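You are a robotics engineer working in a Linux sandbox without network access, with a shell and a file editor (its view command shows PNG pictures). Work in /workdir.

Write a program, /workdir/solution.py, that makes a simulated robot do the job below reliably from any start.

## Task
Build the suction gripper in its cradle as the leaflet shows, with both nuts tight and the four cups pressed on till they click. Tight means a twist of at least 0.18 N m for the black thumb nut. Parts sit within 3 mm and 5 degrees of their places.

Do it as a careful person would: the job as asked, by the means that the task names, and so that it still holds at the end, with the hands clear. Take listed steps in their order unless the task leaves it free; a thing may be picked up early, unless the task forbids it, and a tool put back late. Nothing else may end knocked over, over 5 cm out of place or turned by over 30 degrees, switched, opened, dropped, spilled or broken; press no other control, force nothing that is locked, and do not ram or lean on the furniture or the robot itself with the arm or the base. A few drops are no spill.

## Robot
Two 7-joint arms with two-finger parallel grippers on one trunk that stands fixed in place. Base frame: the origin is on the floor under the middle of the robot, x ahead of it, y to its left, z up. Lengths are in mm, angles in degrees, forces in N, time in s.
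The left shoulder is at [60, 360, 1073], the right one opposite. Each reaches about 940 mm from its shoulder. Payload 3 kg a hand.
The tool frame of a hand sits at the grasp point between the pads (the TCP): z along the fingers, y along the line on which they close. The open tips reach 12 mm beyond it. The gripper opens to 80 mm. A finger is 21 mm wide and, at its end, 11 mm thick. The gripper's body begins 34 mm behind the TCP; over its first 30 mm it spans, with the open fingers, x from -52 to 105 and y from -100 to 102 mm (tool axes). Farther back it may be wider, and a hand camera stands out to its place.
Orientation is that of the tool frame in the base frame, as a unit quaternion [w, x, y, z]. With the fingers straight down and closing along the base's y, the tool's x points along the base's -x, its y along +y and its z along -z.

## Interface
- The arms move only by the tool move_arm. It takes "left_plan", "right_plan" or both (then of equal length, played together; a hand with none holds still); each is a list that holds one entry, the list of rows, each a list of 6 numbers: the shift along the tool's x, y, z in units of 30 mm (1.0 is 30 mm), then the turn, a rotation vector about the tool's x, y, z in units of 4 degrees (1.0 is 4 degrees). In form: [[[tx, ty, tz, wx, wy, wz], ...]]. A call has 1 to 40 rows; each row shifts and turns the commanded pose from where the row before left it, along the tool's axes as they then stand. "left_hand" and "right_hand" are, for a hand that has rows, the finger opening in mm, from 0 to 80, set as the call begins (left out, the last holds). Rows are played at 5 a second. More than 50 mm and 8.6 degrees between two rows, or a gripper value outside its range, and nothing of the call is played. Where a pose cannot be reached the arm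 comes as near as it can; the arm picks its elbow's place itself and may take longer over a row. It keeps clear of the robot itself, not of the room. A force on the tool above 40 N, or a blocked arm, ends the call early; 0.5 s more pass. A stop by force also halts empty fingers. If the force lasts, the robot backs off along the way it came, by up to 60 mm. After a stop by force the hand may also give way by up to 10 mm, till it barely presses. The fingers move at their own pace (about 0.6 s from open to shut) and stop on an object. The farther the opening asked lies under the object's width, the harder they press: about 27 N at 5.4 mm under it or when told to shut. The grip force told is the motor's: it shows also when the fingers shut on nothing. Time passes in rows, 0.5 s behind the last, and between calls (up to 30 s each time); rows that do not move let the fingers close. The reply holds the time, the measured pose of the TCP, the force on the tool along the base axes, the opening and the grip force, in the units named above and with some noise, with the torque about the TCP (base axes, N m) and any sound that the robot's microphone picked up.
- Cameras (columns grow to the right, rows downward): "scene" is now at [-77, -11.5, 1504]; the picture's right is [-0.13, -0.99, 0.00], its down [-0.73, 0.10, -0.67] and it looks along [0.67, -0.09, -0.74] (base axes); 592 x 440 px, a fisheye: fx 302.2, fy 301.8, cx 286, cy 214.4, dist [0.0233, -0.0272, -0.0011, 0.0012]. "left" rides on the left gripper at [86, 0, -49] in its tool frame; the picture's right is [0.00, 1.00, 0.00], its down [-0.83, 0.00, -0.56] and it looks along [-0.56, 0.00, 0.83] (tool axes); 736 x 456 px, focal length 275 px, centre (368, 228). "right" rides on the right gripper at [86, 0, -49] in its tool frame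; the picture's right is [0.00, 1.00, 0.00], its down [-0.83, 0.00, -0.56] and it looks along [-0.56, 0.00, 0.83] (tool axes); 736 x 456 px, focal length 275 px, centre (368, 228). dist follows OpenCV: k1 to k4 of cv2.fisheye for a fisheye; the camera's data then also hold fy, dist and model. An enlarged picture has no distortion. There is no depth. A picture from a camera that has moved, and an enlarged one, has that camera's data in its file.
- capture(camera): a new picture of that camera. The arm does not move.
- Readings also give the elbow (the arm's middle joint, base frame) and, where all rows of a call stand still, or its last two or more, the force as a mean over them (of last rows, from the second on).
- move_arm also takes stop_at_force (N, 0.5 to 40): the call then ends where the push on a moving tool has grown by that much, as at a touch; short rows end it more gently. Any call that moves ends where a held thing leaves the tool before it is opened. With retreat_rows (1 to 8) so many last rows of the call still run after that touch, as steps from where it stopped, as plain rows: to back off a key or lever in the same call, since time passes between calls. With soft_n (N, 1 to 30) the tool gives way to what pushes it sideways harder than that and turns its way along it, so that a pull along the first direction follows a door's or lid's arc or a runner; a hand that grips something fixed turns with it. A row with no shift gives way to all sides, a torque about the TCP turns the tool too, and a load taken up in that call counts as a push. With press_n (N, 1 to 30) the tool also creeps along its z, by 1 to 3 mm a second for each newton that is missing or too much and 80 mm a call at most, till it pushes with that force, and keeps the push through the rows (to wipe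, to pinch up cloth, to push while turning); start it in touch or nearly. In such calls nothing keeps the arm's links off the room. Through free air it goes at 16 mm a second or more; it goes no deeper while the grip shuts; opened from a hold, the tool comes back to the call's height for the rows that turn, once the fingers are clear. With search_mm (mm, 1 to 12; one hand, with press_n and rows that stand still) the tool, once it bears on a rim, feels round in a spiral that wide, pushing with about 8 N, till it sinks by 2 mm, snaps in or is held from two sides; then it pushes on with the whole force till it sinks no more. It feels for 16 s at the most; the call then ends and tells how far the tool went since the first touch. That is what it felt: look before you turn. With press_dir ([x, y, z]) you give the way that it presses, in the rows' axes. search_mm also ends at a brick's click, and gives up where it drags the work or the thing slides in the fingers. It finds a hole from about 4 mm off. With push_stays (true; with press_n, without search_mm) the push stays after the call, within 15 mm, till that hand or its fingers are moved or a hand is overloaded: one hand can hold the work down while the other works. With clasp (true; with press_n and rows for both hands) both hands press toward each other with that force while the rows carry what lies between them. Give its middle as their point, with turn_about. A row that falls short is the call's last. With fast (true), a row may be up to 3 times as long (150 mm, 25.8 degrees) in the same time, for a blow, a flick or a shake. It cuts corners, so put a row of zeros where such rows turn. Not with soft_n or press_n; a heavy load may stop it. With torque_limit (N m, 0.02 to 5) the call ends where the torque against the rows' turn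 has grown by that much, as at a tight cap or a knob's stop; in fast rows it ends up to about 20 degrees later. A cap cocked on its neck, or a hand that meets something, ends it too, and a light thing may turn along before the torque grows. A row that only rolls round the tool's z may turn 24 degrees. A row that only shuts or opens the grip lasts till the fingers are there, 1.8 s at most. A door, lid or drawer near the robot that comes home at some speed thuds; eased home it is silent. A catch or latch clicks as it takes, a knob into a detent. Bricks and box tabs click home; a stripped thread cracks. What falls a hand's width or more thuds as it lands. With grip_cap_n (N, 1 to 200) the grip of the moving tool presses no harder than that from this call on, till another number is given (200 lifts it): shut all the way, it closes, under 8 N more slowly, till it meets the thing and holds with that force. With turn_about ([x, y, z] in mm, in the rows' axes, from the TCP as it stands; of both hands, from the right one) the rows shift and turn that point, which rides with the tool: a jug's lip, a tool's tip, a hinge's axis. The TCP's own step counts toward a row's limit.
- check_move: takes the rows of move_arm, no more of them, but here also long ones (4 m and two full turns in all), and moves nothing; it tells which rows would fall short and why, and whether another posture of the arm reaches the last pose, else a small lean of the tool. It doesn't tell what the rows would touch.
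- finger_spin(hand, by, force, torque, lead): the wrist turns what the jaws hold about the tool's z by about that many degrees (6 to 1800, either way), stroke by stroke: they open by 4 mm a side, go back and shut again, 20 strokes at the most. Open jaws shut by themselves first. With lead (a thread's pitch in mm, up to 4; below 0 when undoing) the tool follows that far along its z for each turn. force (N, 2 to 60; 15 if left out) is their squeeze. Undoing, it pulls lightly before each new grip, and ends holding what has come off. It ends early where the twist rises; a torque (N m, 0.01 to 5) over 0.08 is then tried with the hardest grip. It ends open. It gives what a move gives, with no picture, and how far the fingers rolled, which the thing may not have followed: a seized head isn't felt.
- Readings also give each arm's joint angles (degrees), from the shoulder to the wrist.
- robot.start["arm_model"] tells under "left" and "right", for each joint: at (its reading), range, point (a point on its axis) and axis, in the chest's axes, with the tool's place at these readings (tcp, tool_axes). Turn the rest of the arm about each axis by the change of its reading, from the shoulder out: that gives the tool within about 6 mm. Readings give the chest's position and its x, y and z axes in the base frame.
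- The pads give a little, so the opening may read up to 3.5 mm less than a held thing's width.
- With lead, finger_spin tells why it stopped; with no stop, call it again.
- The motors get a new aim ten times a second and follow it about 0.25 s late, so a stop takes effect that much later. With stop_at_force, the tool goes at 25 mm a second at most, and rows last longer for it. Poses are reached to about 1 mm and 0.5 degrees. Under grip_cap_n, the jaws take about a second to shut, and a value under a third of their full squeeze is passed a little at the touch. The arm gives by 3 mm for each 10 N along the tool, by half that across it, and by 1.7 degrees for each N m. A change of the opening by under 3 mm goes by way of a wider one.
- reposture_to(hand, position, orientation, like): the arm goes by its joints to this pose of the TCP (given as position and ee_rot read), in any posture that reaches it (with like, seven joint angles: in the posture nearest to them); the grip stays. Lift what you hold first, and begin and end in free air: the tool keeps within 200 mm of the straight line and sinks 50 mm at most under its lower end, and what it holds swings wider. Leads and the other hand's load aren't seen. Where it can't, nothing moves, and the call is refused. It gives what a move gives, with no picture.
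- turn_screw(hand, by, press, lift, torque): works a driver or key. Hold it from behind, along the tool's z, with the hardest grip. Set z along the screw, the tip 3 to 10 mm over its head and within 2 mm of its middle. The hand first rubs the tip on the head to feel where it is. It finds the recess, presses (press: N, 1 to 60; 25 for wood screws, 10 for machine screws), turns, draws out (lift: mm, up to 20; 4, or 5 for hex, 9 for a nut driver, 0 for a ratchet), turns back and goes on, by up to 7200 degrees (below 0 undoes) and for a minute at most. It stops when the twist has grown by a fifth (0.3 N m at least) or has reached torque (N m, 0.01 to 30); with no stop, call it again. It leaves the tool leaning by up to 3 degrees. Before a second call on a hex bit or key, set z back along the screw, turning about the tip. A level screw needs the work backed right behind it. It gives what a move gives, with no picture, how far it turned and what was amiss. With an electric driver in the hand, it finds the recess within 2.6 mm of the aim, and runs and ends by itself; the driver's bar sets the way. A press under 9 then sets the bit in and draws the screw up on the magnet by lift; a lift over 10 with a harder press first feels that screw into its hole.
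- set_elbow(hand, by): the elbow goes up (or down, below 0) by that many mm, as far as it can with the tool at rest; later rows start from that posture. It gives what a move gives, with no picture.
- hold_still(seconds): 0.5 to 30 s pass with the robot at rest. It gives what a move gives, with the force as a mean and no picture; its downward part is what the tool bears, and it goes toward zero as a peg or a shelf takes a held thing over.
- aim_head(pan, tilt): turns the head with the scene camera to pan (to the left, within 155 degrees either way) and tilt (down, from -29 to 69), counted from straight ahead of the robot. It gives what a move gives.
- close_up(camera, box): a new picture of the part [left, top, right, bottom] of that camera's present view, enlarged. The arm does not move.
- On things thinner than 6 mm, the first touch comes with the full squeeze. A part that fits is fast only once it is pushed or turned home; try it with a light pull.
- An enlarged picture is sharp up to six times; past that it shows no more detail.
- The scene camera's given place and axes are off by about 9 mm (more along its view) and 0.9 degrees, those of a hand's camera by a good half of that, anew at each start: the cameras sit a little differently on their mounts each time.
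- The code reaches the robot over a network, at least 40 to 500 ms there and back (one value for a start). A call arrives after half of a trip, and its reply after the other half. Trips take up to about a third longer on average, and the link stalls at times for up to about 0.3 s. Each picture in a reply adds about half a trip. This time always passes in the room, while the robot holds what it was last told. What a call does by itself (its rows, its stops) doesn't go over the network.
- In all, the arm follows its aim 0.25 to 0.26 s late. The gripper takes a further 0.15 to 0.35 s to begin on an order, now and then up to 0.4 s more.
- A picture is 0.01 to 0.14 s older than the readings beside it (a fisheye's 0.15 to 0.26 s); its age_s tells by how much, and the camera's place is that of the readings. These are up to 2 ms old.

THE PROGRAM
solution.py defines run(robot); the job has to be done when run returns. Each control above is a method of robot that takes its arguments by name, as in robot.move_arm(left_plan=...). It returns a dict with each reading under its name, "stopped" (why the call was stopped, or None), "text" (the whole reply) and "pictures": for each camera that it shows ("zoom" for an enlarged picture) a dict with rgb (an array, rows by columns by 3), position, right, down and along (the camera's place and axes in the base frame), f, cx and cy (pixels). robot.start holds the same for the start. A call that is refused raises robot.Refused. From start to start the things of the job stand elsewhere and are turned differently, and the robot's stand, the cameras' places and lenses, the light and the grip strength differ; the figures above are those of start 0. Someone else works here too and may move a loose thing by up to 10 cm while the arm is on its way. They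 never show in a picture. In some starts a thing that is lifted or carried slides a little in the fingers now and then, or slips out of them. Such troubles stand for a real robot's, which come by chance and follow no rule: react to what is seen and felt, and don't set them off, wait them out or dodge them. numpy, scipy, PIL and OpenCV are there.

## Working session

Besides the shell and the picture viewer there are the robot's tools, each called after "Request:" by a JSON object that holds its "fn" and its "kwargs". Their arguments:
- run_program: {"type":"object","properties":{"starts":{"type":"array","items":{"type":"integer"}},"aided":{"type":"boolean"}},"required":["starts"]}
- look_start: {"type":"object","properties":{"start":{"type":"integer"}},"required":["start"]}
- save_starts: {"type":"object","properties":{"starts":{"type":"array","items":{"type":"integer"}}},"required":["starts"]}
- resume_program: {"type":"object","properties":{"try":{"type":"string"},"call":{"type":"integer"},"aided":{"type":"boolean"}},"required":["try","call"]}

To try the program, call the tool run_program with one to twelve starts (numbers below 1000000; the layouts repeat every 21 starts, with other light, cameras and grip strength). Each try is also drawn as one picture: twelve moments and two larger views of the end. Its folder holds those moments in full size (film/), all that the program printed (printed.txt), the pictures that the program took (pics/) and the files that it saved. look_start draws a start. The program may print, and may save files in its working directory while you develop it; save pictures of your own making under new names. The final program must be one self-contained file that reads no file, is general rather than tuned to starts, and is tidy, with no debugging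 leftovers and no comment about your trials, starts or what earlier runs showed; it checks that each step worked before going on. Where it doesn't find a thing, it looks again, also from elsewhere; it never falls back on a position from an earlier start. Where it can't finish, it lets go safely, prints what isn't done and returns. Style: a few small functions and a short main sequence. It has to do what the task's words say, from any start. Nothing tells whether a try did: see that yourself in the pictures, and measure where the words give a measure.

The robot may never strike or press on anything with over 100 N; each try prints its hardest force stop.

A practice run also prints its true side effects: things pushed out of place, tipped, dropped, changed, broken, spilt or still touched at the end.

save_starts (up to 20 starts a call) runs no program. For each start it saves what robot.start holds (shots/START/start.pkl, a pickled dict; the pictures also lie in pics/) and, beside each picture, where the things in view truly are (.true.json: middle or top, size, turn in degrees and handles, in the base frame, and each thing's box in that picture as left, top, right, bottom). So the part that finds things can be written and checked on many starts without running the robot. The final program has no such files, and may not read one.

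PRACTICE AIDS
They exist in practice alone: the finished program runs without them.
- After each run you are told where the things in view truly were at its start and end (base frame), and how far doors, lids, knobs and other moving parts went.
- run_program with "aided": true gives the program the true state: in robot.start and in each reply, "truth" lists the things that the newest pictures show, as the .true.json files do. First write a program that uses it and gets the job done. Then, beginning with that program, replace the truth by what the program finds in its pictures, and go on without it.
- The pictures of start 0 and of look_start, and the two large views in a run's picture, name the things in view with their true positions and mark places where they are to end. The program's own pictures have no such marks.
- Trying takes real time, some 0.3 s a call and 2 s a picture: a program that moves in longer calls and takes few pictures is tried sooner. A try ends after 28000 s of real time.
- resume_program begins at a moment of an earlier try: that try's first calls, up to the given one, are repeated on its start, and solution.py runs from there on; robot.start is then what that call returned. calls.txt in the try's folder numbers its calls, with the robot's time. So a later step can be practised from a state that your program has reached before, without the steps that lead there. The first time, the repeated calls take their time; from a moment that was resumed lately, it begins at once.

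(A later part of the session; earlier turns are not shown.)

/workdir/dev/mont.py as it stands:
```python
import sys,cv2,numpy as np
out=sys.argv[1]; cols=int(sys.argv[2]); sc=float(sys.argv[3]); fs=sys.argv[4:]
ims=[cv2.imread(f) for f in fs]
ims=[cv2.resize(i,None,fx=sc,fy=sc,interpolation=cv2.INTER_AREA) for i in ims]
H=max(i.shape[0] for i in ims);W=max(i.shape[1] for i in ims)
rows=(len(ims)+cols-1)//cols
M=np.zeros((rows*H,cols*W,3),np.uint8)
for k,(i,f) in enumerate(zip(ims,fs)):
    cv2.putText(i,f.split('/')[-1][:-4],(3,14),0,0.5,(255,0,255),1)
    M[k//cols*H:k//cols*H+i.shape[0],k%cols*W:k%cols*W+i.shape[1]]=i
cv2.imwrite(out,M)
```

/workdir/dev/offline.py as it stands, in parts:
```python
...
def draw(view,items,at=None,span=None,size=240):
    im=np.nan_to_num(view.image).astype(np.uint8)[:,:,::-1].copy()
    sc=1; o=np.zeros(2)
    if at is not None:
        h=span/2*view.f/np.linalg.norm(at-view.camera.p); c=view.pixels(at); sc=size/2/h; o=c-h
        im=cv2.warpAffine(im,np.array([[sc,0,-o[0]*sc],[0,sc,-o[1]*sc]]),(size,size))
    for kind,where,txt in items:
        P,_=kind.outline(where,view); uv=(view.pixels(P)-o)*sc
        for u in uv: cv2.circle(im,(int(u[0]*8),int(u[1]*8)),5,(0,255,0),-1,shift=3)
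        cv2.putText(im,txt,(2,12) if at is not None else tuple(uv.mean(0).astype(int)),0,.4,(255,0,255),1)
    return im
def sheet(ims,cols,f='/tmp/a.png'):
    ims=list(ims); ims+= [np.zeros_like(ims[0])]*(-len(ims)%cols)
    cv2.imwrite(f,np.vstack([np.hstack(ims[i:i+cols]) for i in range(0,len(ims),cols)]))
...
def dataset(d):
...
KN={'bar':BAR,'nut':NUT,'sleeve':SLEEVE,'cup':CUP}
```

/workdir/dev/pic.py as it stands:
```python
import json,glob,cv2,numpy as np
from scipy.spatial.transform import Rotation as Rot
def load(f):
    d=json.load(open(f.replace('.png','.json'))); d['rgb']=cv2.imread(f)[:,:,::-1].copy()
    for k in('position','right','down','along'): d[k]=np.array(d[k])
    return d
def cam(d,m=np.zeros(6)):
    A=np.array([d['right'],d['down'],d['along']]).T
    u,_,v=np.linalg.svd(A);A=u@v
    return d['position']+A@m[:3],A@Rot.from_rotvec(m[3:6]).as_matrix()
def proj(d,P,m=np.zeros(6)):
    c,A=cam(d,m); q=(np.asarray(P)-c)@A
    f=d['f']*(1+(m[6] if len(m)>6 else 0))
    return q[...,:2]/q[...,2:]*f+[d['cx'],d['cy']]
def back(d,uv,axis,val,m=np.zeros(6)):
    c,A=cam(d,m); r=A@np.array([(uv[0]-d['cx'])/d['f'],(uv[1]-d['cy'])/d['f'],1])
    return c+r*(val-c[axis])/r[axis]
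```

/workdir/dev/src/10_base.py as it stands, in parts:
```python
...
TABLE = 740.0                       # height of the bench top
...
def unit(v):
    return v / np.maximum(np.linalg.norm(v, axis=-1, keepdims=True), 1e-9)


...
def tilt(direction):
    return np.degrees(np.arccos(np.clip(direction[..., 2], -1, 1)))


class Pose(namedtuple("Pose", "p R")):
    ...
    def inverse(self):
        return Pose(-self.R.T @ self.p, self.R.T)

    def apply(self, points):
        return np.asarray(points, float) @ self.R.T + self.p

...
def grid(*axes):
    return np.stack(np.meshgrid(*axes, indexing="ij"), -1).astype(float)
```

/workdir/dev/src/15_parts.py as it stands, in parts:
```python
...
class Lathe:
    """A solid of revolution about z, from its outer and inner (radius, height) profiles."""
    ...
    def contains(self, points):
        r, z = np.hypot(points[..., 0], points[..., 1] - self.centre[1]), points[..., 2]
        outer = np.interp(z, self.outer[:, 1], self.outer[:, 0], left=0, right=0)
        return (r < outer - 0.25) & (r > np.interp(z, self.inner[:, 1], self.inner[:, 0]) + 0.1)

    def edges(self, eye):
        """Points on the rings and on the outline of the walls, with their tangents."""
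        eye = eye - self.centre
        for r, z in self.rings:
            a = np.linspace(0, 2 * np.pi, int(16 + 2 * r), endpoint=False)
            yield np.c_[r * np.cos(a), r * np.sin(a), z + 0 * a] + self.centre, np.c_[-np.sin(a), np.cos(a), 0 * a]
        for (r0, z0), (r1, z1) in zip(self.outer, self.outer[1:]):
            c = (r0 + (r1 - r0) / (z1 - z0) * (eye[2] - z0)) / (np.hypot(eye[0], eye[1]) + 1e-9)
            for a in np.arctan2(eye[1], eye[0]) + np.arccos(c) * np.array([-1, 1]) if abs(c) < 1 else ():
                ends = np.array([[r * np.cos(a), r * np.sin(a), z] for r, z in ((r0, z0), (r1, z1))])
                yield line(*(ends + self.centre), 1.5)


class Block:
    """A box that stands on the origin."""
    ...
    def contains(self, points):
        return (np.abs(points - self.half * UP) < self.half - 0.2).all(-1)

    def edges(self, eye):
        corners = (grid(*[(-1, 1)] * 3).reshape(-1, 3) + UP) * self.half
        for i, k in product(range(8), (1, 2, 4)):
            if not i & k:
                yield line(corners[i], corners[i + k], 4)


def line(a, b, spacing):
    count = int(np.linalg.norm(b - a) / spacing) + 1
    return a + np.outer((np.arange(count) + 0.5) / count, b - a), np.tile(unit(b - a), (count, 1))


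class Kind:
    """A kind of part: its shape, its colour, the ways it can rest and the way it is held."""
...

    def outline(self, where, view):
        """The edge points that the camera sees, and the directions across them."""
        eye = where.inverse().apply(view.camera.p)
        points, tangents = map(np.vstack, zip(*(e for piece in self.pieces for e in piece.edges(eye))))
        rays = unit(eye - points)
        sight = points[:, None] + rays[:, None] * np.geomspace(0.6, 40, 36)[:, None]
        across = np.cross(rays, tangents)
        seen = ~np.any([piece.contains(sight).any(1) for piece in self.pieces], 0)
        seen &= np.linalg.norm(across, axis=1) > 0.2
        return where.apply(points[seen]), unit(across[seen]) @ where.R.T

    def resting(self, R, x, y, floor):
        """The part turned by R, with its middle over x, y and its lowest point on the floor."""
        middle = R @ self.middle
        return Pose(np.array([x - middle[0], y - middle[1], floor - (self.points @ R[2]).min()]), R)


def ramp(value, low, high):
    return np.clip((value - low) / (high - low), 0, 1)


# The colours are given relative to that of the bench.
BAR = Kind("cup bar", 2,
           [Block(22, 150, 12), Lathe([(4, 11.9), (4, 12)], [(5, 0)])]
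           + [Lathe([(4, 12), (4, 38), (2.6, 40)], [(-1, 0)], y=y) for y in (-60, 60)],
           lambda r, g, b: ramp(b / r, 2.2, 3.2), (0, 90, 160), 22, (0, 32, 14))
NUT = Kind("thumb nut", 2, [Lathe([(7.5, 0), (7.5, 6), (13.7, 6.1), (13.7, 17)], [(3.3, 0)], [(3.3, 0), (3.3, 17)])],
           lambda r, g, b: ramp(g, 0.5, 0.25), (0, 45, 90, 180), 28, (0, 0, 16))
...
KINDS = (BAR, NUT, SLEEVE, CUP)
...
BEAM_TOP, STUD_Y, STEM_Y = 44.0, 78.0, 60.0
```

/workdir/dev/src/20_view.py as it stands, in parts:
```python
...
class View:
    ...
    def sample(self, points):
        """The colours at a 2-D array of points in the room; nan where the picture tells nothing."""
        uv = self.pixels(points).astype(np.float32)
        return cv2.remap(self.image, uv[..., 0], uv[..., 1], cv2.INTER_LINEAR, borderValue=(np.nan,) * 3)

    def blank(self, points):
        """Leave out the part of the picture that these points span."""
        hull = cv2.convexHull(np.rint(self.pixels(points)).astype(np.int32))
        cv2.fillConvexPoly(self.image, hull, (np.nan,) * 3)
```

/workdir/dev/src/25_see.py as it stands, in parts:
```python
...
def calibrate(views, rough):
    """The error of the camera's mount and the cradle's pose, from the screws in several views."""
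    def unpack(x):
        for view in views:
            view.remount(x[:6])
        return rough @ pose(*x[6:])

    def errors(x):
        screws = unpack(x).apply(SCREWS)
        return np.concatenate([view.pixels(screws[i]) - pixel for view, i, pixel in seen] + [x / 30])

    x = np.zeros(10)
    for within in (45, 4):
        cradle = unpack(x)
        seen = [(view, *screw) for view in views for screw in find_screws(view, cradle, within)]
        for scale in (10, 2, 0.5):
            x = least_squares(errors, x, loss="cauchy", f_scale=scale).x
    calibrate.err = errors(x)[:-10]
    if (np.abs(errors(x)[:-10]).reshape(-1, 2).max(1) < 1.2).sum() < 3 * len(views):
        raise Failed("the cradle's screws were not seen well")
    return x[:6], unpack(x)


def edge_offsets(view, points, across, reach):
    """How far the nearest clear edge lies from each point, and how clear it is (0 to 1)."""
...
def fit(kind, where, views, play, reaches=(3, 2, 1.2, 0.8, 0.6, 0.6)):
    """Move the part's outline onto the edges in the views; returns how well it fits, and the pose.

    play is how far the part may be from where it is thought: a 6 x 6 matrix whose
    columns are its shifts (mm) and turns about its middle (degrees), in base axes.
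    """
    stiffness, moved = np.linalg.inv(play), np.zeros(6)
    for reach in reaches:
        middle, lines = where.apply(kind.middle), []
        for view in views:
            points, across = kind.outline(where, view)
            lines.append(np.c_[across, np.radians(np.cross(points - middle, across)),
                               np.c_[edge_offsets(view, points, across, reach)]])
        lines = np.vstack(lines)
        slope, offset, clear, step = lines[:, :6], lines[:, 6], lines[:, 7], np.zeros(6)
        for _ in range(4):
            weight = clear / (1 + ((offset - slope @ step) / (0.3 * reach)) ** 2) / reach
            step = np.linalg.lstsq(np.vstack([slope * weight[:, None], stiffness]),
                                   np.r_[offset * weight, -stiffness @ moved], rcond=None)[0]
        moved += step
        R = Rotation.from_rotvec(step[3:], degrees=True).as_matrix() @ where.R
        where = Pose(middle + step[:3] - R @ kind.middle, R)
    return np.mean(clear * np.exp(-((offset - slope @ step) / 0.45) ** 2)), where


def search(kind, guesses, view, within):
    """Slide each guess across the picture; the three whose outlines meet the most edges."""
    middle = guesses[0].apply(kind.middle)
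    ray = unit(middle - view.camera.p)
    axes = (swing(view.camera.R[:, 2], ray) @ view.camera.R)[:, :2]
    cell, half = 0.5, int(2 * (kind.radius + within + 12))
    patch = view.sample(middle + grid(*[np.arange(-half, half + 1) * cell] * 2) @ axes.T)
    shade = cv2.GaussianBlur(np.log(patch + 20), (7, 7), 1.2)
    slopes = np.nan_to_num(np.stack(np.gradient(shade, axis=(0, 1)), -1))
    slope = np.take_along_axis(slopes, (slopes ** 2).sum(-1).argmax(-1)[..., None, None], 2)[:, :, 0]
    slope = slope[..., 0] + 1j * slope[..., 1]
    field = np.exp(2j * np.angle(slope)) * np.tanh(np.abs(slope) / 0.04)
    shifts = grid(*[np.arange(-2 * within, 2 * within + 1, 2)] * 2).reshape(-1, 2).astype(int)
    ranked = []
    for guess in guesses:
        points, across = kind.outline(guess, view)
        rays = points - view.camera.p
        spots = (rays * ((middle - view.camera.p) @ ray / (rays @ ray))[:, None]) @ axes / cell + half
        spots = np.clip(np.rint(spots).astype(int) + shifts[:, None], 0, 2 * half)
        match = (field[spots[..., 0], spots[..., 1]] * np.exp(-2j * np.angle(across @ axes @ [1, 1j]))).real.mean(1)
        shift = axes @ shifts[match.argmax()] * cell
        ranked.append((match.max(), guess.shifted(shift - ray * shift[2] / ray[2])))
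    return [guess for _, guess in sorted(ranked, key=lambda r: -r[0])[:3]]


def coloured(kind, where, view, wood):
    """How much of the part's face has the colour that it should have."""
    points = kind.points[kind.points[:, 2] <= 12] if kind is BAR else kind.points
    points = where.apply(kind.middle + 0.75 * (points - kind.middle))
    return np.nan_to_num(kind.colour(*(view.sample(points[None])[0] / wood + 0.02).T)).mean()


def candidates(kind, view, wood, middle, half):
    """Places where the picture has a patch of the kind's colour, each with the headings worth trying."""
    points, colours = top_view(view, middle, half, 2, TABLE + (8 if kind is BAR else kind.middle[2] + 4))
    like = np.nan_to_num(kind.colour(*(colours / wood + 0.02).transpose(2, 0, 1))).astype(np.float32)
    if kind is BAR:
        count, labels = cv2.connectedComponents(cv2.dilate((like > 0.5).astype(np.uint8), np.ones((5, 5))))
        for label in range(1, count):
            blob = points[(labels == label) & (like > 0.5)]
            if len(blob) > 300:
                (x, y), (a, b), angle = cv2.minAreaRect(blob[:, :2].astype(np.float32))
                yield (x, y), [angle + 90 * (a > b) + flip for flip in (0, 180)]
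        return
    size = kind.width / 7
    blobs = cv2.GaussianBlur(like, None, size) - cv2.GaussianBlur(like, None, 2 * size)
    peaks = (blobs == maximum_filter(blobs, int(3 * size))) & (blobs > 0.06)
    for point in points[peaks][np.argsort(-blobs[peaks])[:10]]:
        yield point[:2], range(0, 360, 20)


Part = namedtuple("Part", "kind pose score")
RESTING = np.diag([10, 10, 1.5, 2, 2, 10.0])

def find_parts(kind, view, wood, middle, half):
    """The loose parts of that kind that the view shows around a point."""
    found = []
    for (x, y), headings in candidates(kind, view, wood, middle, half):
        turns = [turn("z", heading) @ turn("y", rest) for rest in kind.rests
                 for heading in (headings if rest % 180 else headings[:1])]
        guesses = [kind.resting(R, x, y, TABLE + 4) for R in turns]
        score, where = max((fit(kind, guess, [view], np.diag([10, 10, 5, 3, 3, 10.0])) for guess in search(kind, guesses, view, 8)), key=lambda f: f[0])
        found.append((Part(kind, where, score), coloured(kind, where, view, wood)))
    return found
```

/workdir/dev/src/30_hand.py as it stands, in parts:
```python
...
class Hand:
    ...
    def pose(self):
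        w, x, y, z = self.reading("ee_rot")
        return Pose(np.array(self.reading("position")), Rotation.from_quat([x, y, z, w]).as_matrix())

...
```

View /tmp/a.png

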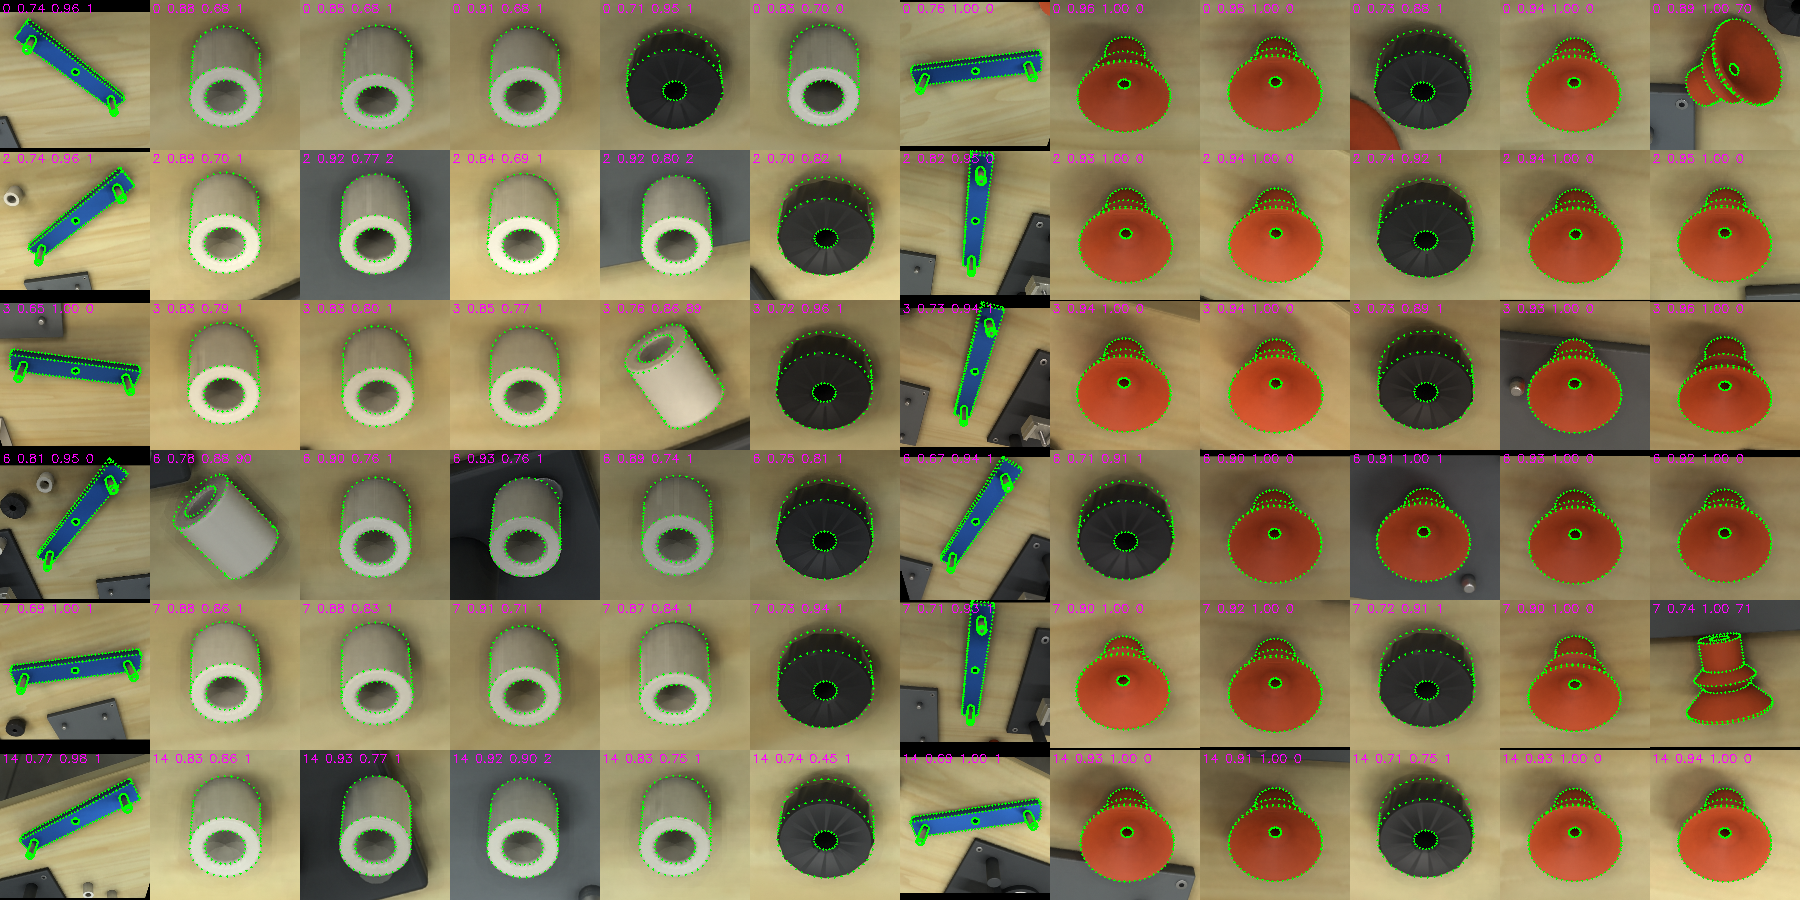

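```bash
cd /workdir; sed -i 's/(13.7, 6.1), (13.7, 17)/(13.85, 6.1), (13.85, 17)/' dev/src/15_parts.py; cat > /tmp/t.py <<'EOF'
exec(open('/workdir/dev/offline.py').read())
rec={k.name:([],[]) for k in KINDS}; ims=[]
for s in (0,2,3,6,7,14):
    best={}; t=time.time()
    for tag,v,wood,c,things in dataset(f'runs/005_start{s}'):
        if tag!='survey': continue
        mid=v.camera.p+v.camera.R[:,2]*(TABLE-v.camera.p[2])/v.camera.R[2,2]
        for n,k in KN.items():
            TT=[np.array(t['centre']) for t in things if t['name'].endswith(n)]
            for p,col in find_parts(k,v,wood,mid,300):
                m=p.pose.apply(k.middle); d=[np.linalg.norm(m-T) for T in TT]
                if np.hypot(m[0]-60,abs(m[1])-360)>930: continue
                ok=min(d)<10
                if ok: key=(n,int(np.argmin(d))); best[key]=max(best.get(key,(0,)),(p.score,col,min(d)))
                else:
                    rec[k.name][1].append((p.score,col))
                    if p.score>.4 and col>.3: ims.append(draw(v,[(k,p.pose,'%d %.2f %.2f %.0f'%(s,p.score,col,tilt(p.pose.R[:,2])))],m,170 if k is BAR else 3*k.radius+6,150))
    print(s,len(best),round(time.time()-t),' '.join('%s %.2f/%.2f/%.0f'%(k[0][0],*v) for k,v in sorted(best.items())))
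for k,(a,b) in rec.items(): print(k,len(b),np.array(sorted([x for x in b if x[1]>.3])[::-1][:8]).T)
sheet(ims,12)
EOF
time python3 /tmp/t.py
```

```text
0 12 47 b 0.60/0.97/1 b 0.62/0.97/1 c 0.82/1.00/1 c 0.84/1.00/1 c 0.83/1.00/1 c 0.74/1.00/1 n 0.55/0.79/1 n 0.53/0.83/2 s 0.82/0.67/2 s 0.78/0.38/2 s 0.80/0.73/1 s 0.86/0.59/1
2 12 53 b 0.63/0.97/1 b 0.73/0.90/0 c 0.85/1.00/1 c 0.91/1.00/1 c 0.84/1.00/1 c 0.80/1.00/0 n 0.54/0.41/5 n 0.57/0.89/2 s 0.80/0.66/3 s 0.89/0.65/1 s 0.79/0.51/4 s 0.88/0.75/2
3 12 52 b 0.57/0.97/1 b 0.66/0.91/1 c 0.87/1.00/1 c 0.86/1.00/1 c 0.42/0.69/7 c 0.78/1.00/1 n 0.56/0.91/4 n 0.56/0.80/1 s 0.73/0.39/3 s 0.78/0.49/2 s 0.77/0.68/1 s 0.57/0.60/5
6 12 52 b 0.76/0.94/0 b 0.54/0.95/2 c 0.73/1.00/0 c 0.78/1.00/3 c 0.75/1.00/2 c 0.76/1.00/4 n 0.61/0.88/2 n 0.66/0.79/0 s 0.69/0.79/4 s 0.84/0.69/1 s 0.88/0.80/4 s 0.80/0.71/3
7 12 57 b 0.54/1.00/2 b 0.55/0.89/2 c 0.80/1.00/2 c 0.82/1.00/2 c 0.79/1.00/3 c 0.60/1.00/2 n 0.55/0.79/2 n 0.41/0.93/4 s 0.76/0.64/4 s 0.82/0.54/1 s 0.81/0.67/2 s 0.73/0.79/1
14 12 56 b 0.74/0.95/1 b 0.59/0.72/6 c 0.61/1.00/0 c 0.79/1.00/2 c 0.77/1.00/2 c 0.84/1.00/2 n 0.58/0.44/6 n 0.51/0.57/7 s 0.82/0.64/1 s 0.80/0.65/3 s 0.80/0.61/4 s 0.84/0.73/1
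cup bar 5 [[0.48 0.2  0.12]
 [0.59 0.38 0.46]]
thumb nut 498 [[0.64 0.61 0.61 0.61 0.59 0.59 0.59 0.58]
 [0.32 1.   0.96 0.96 0.93 0.39 0.9  0.94]]
sleeve 396 [[0.72 0.72 0.69 0.67 0.66 0.66 0.65 0.64]
 [0.77 0.48 0.79 0.99 0.53 0.98 1.   0.3 ]]
cup 8 [[0.23]
 [1.  ]]
real	5m19.054s
user	5m17.072s
sys	0m1.283s
```

View /tmp/a.png

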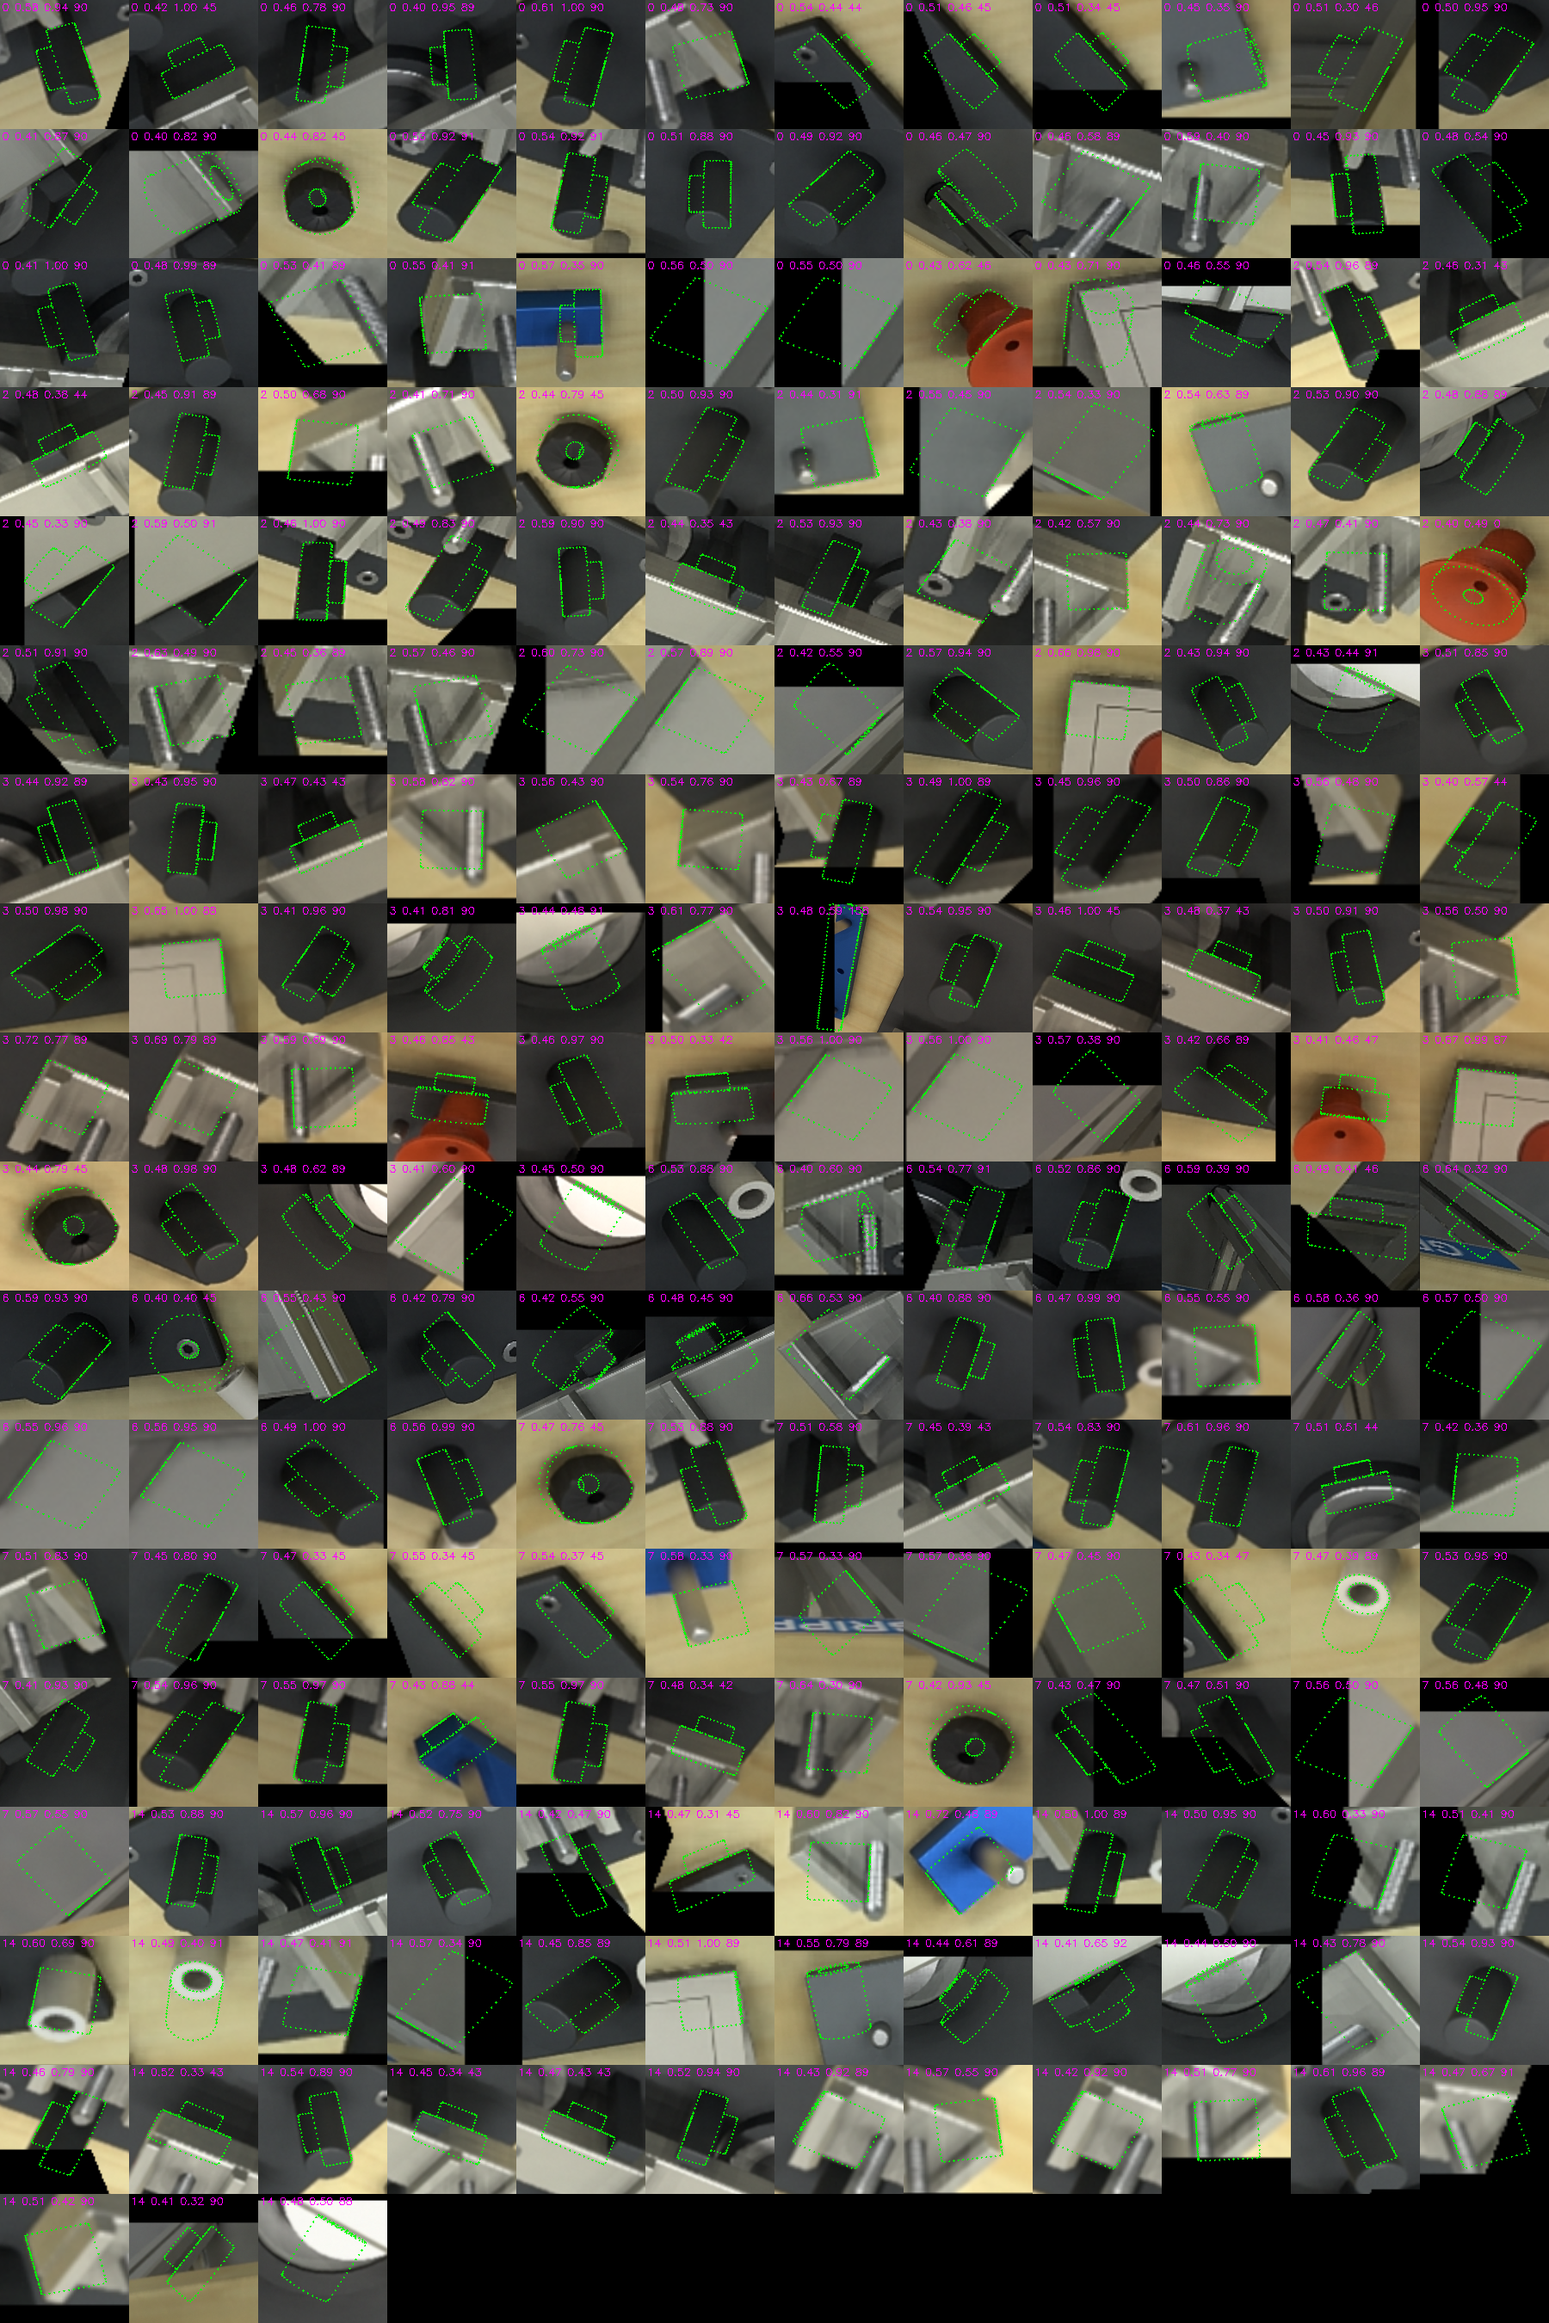

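```bash
cd /workdir; python3 - <<'EOF'
s=open('dev/src/15_parts.py').read()
s=s.replace('''        """Points on the rings and on the outline of the walls, with their tangents."""''','''        """Points on the rings and on the outline of the walls, with the stretch that each stands for."""''')
s=s.replace('''            yield np.c_[r * np.cos(a), r * np.sin(a), z + 0 * a] + self.centre, np.c_[-np.sin(a), np.cos(a), 0 * a]''','''            yield (np.c_[r * np.cos(a), r * np.sin(a), z + 0 * a] + self.centre,
                   np.c_[-np.sin(a), np.cos(a), 0 * a] * max(r * a[1], 1.5))''')
s=s.replace("np.tile(unit(b - a), (count, 1))","np.tile((b - a) / count, (count, 1))")
a=s.index('    def outline'); b=s.index('    def resting')
s=s[:a]+'''    def crosses(self, points, rays, steps):
        """Whether the ray from each point passes through the part, in the part's axes."""
        sight = points[:, None] + rays[:, None] * steps[:, None]
        return np.any([piece.contains(sight).any(1) for piece in self.pieces], 0)

    def outline(self, where, view):
        """The edge points that the camera sees, the directions across them and their lengths."""
        eye = where.inverse().apply(view.camera.p)
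        points, stretches = map(np.vstack, zip(*(e for piece in self.pieces for e in piece.edges(eye))))
        rays = unit(eye - points)
        across = np.cross(rays, stretches)
        length = np.linalg.norm(across, axis=1)
        seen = ~self.crosses(points, rays, np.geomspace(0.6, 40, 30)) & (length > 0.3)
        return where.apply(points[seen]), unit(across[seen]) @ where.R.T, length[seen]

'''+s[b:]
a=s.index('# The colours are'); b=s.index('KINDS =')
s=s[:a]+'''# A colour is a measure of red, green and blue, relative to the bench's, and the range in which it tells the part.
BAR = Kind("cup bar", 2,
           [Block(22, 150, 12), Lathe([(4, 11.9), (4, 12)], [(5, 0)])]
           + [Lathe([(4, 12), (4, 38), (2.6, 40)], [(-1, 0)], y=y) for y in (-60, 60)],
           (lambda r, g, b: np.log(b / r), 0.8, 1.15), (0, 90, 160), 22, (0, 32, 14))
NUT = Kind("thumb nut", 2, [Lathe([(7.5, 0), (7.5, 6), (13.85, 6.1), (13.85, 17)], [(3.3, 0)], [(3.3, 0), (3.3, 17)])],
           (lambda r, g, b: -np.log(np.maximum(r, b * 0.7)), 0.55, 1.3), (0, 45, 90, 180), 28, (0, 0, 16))
SLEEVE = Kind("sleeve", 4, [Lathe([(8, 0), (8, 18)], [(4.5, 0)], [(4.5, 0), (4.5, 18)])],
              (lambda r, g, b: np.log(b / r) + np.log(np.minimum(r, 0.8) / 0.8), 0.05, 0.25), (0, 90), 16, (0, 0, 14))
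CUP = Kind("cup", 4,
           [Lathe([(9, 0), (9, 12.5), (13.5, 17), (10, 21.2), (19, 30.5), (19, 31.5)],
                  [(4, 0), (4, 10), (2.5, 22), (17, 31.5)], [(4, 0), (2.5, 22)])],
           (lambda r, g, b: np.log(r / g), 0.35, 0.65), (0, 70, 180), 38, (0, 0, 30))
'''+s[b:]
s=s.replace('''    def resting(''','''    def likeness(self, colours, wood):
        """How much these colours are the part's: 0 and 1 are the ends of the telling range."""
        measure, low, high = self.colour
        return (measure(*np.moveaxis((colours + 3) / wood, -1, 0)) - low) / (high - low)

    def resting(''')
s+='''

def column(x, y, radius, low, high):
    """The corners of an upright post."""
    a = np.linspace(0, 2 * np.pi, 12, endpoint=False)
    return np.vstack([np.c_[x + radius * np.cos(a), y + radius * np.sin(a), z + 0 * a] for z in (low, high)])


def slab(x, y, z):
    """The corners of a box, from its three ranges."""
    return grid(x, y, z).reshape(-1, 3)


FIXTURES = ([slab((-15, 15), (-97, 97), (33, 50)), column(0, 0, 38, 8, 16), column(0, 0, 22, 8, 35)]
            + [column(x, y, 9, 8, 45) for x in (-60, 60) for y in (-STUD_Y, STUD_Y)]
            + [column(0, y, 4, 44, 64) for y in (-STUD_Y, STUD_Y)]
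            + [slab((-24, 24), (y - 7, y + 7), (8, 42)) for y in (-47, 47)])

'''
open('dev/src/15_parts.py','w').write(s)

s=open('dev/src/25_see.py').read()
s=s.replace("    calibrate.err = errors(x)[:-10]\n","")
s=s.replace('''            points, across = kind.outline(where, view)
            lines.append(np.c_[across, np.radians(np.cross(points - middle, across)),
                               np.c_[edge_offsets(view, points, across, reach)]])
        lines = np.vstack(lines)
        slope, offset, clear, step = lines[:, :6], lines[:, 6], lines[:, 7], np.zeros(6)
        for _ in range(4):
            weight = clear / (1''','''            points, across, length = kind.outline(where, view)
            lines.append(np.c_[across, np.radians(np.cross(points - middle, across)), length,
                               np.c_[edge_offsets(view, points, across, reach)]])
        lines = np.vstack(lines)
        slope, (length, offset, clear), step = lines[:, :6], lines[:, 6:].T, np.zeros(6)
        for _ in range(4):
            weight = clear * np.sqrt(length / 2) / (1''')
s=s.replace("return np.mean(clear * np.exp(-((offset - slope @ step) / 0.45) ** 2)), where","return np.average(clear * np.exp(-((offset - slope @ step) / 0.5) ** 2), weights=length), where")
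s=s.replace("        points, across = kind.outline(guess, view)","        points, across, length = kind.outline(guess, view)")
s=s.replace("np.exp(-2j * np.angle(across @ axes @ [1, 1j]))).real.mean(1)","np.exp(-2j * np.angle(across @ axes @ [1, 1j]))).real @ length / length.sum()")
a=s.index('def coloured'); b=s.index('def candidates')
s=s[:a]+'''def stands_out(kind, where, view, wood):
    """The share of the silhouette along which the inside has more of the part's colour than the outside."""
    points, across, length = kind.outline(where, view)
    sides = points + across * np.array([1.3, -1.3])[:, None, None]
    rays = unit(view.camera.p - points) @ where.R
    inside = np.array([kind.crosses(where.inverse().apply(side), rays, np.arange(-30, 30.0)) for side in sides])
    like = kind.likeness(view.sample(sides), wood)
    sign = inside[0] * 1 - inside[1]
    better = ramp(np.nan_to_num((like[0] - like[1]) * sign), 0, 0.2) * (np.where(inside[0], *like) > -0.5)
    return np.average(better, weights=length * np.abs(sign) + 1e-6)


'''+s[b:]
s=s.replace("like = np.nan_to_num(kind.colour(*(colours / wood + 0.02).transpose(2, 0, 1))).astype(np.float32)","like = np.nan_to_num(ramp(kind.likeness(colours, wood), 0, 1)).astype(np.float32)")
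a=s.index('        score, where = max(')
s=s[:a]+'''        fits = [fit(kind, guess, [view], RESTING) for guess in search(kind, guesses, view, 10)]
        found.append(max(((Part(kind, where, score), stands_out(kind, where, view, wood)) for score, where in fits), key=lambda f: f[0].score * f[1]))
    return found

'''
s=s.replace("RESTING = np.diag([10, 10, 1.5, 2, 2, 10.0])","RESTING = np.diag([10, 10, 4, 3, 3, 10.0])")
open('dev/src/25_see.py','w').write(s)
EOF
sed -i 's/P,_=kind.outline/P,_,_=kind.outline/' dev/offline.py
cat > /tmp/t.py <<'EOF'
exec(open('/workdir/dev/offline.py').read())
rec={k.name:([],[]) for k in KINDS}; ims=[]
for s in map(int,sys.argv[1:]):
    best={}; t=time.time()
    for tag,v,wood,c,things in dataset(f'runs/005_start{s}'):
        if tag!='survey': continue
        for f in FIXTURES: v.blank(c.apply(f))
        mid=v.camera.p+v.camera.R[:,2]*(TABLE-v.camera.p[2])/v.camera.R[2,2]
        for n,k in KN.items():
            TT=[np.array(t['centre']) for t in things if t['name'].endswith(n)]
            for p,col in find_parts(k,v,wood,mid,300):
                m=p.pose.apply(k.middle); d=[np.linalg.norm(m-T) for T in TT]
                if np.hypot(m[0]-60,abs(m[1])-360)>930 or m[0]<520: continue
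                ok=min(d)<10
                if ok: key=(n,int(np.argmin(d))); best[key]=max(best.get(key,(0,)),(p.score*col,col,min(d)))
                else:
                    rec[k.name][1].append((p.score*col,col))
                    if p.score*col>.25: ims.append(draw(v,[(k,p.pose,'%d %.2f %.2f %.0f'%(s,p.score,col,tilt(p.pose.R[:,2])))],m,170 if k is BAR else 3*k.radius+6,120))
    print(s,len(best),round(time.time()-t),' '.join('%s %.2f/%.2f/%.0f'%(k[0][0],*v) for k,v in sorted(best.items())))
for k,(a,b) in rec.items(): print(k,len(b),np.array(sorted([x[0] for x in b])[::-1][:12]).T)
sheet(ims[:36],12,f'/tmp/a{sys.argv[1]}.png')
EOF
export OMP_NUM_THREADS=1 OPENBLAS_NUM_THREADS=1; python3 /tmp/t.py 0 2 3 > /tmp/o1 & python3 /tmp/t.py 6 7 14; wait; cat /tmp/o1; python3 dev/mont.py /tmp/a.png 1 1 /tmp/a0.png /tmp/a6.png
```

```text
6 12 70 b 0.60/0.73/1 b 0.49/0.71/3 c 0.62/0.83/1 c 0.62/0.96/1 c 0.78/1.00/2 c 0.72/1.00/2 n 0.56/0.99/4 n 0.59/1.00/4 s 0.59/0.84/5 s 0.70/0.81/2 s 0.86/0.97/5 s 0.66/0.81/4
7 12 56 b 0.39/0.67/2 b 0.45/0.73/3 c 0.81/1.00/2 c 0.85/1.00/2 c 0.72/1.00/1 c 0.53/1.00/7 n 0.46/0.95/5 n 0.41/0.98/9 s 0.74/1.00/3 s 0.66/0.96/3 s 0.65/0.81/3 s 0.69/0.91/2
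14 12 61 b 0.52/0.65/1 b 0.38/0.69/2 c 0.61/1.00/4 c 0.79/1.00/2 c 0.80/1.00/2 c 0.85/1.00/2 n 0.50/1.00/4 n 0.43/0.87/8 s 0.50/0.60/3 s 0.78/0.99/4 s 0.50/0.63/5 s 0.75/0.90/2
cup bar 4 [0.33 0.03 0.02 0.01]
thumb nut 241 [0.41 0.35 0.35 0.34 0.33 0.32 0.3  0.3  0.28 0.28 0.25 0.25]
sleeve 179 [0.49 0.47 0.46 0.44 0.41 0.4  0.4  0.39 0.39 0.38 0.37 0.37]
cup 2 [0. 0.]
0 12 67 b 0.45/0.73/1 b 0.50/0.75/1 c 0.82/1.00/1 c 0.85/1.00/1 c 0.85/1.00/1 c 0.74/1.00/2 n 0.45/1.00/4 n 0.45/1.00/5 s 0.67/0.78/3 s 0.58/0.72/2 s 0.61/0.73/2 s 0.78/0.89/2
2 12 58 b 0.50/0.75/1 b 0.62/0.80/1 c 0.86/0.99/1 c 0.93/1.00/1 c 0.85/1.00/1 c 0.80/1.00/1 n 0.46/1.00/4 n 0.50/1.00/5 s 0.72/0.95/3 s 0.79/0.92/3 s 0.65/0.83/2 s 0.88/1.00/3
3 12 62 b 0.29/0.58/9 b 0.32/0.42/3 c 0.84/1.00/2 c 0.87/1.00/1 c 0.59/1.00/5 c 0.79/1.00/0 n 0.43/1.00/6 n 0.49/1.00/4 s 0.73/1.00/3 s 0.77/0.94/2 s 0.68/0.86/3 s 0.50/1.00/6
cup bar 4 [0.37 0.28 0.19 0.11]
thumb nut 236 [0.39 0.35 0.35 0.34 0.33 0.32 0.32 0.31 0.31 0.29 0.28 0.27]
sleeve 168 [0.67 0.61 0.51 0.47 0.46 0.44 0.41 0.4  0.39 0.38 0.38 0.38]
cup 5 [0.03 0.   0.   0.   0.  ]
```

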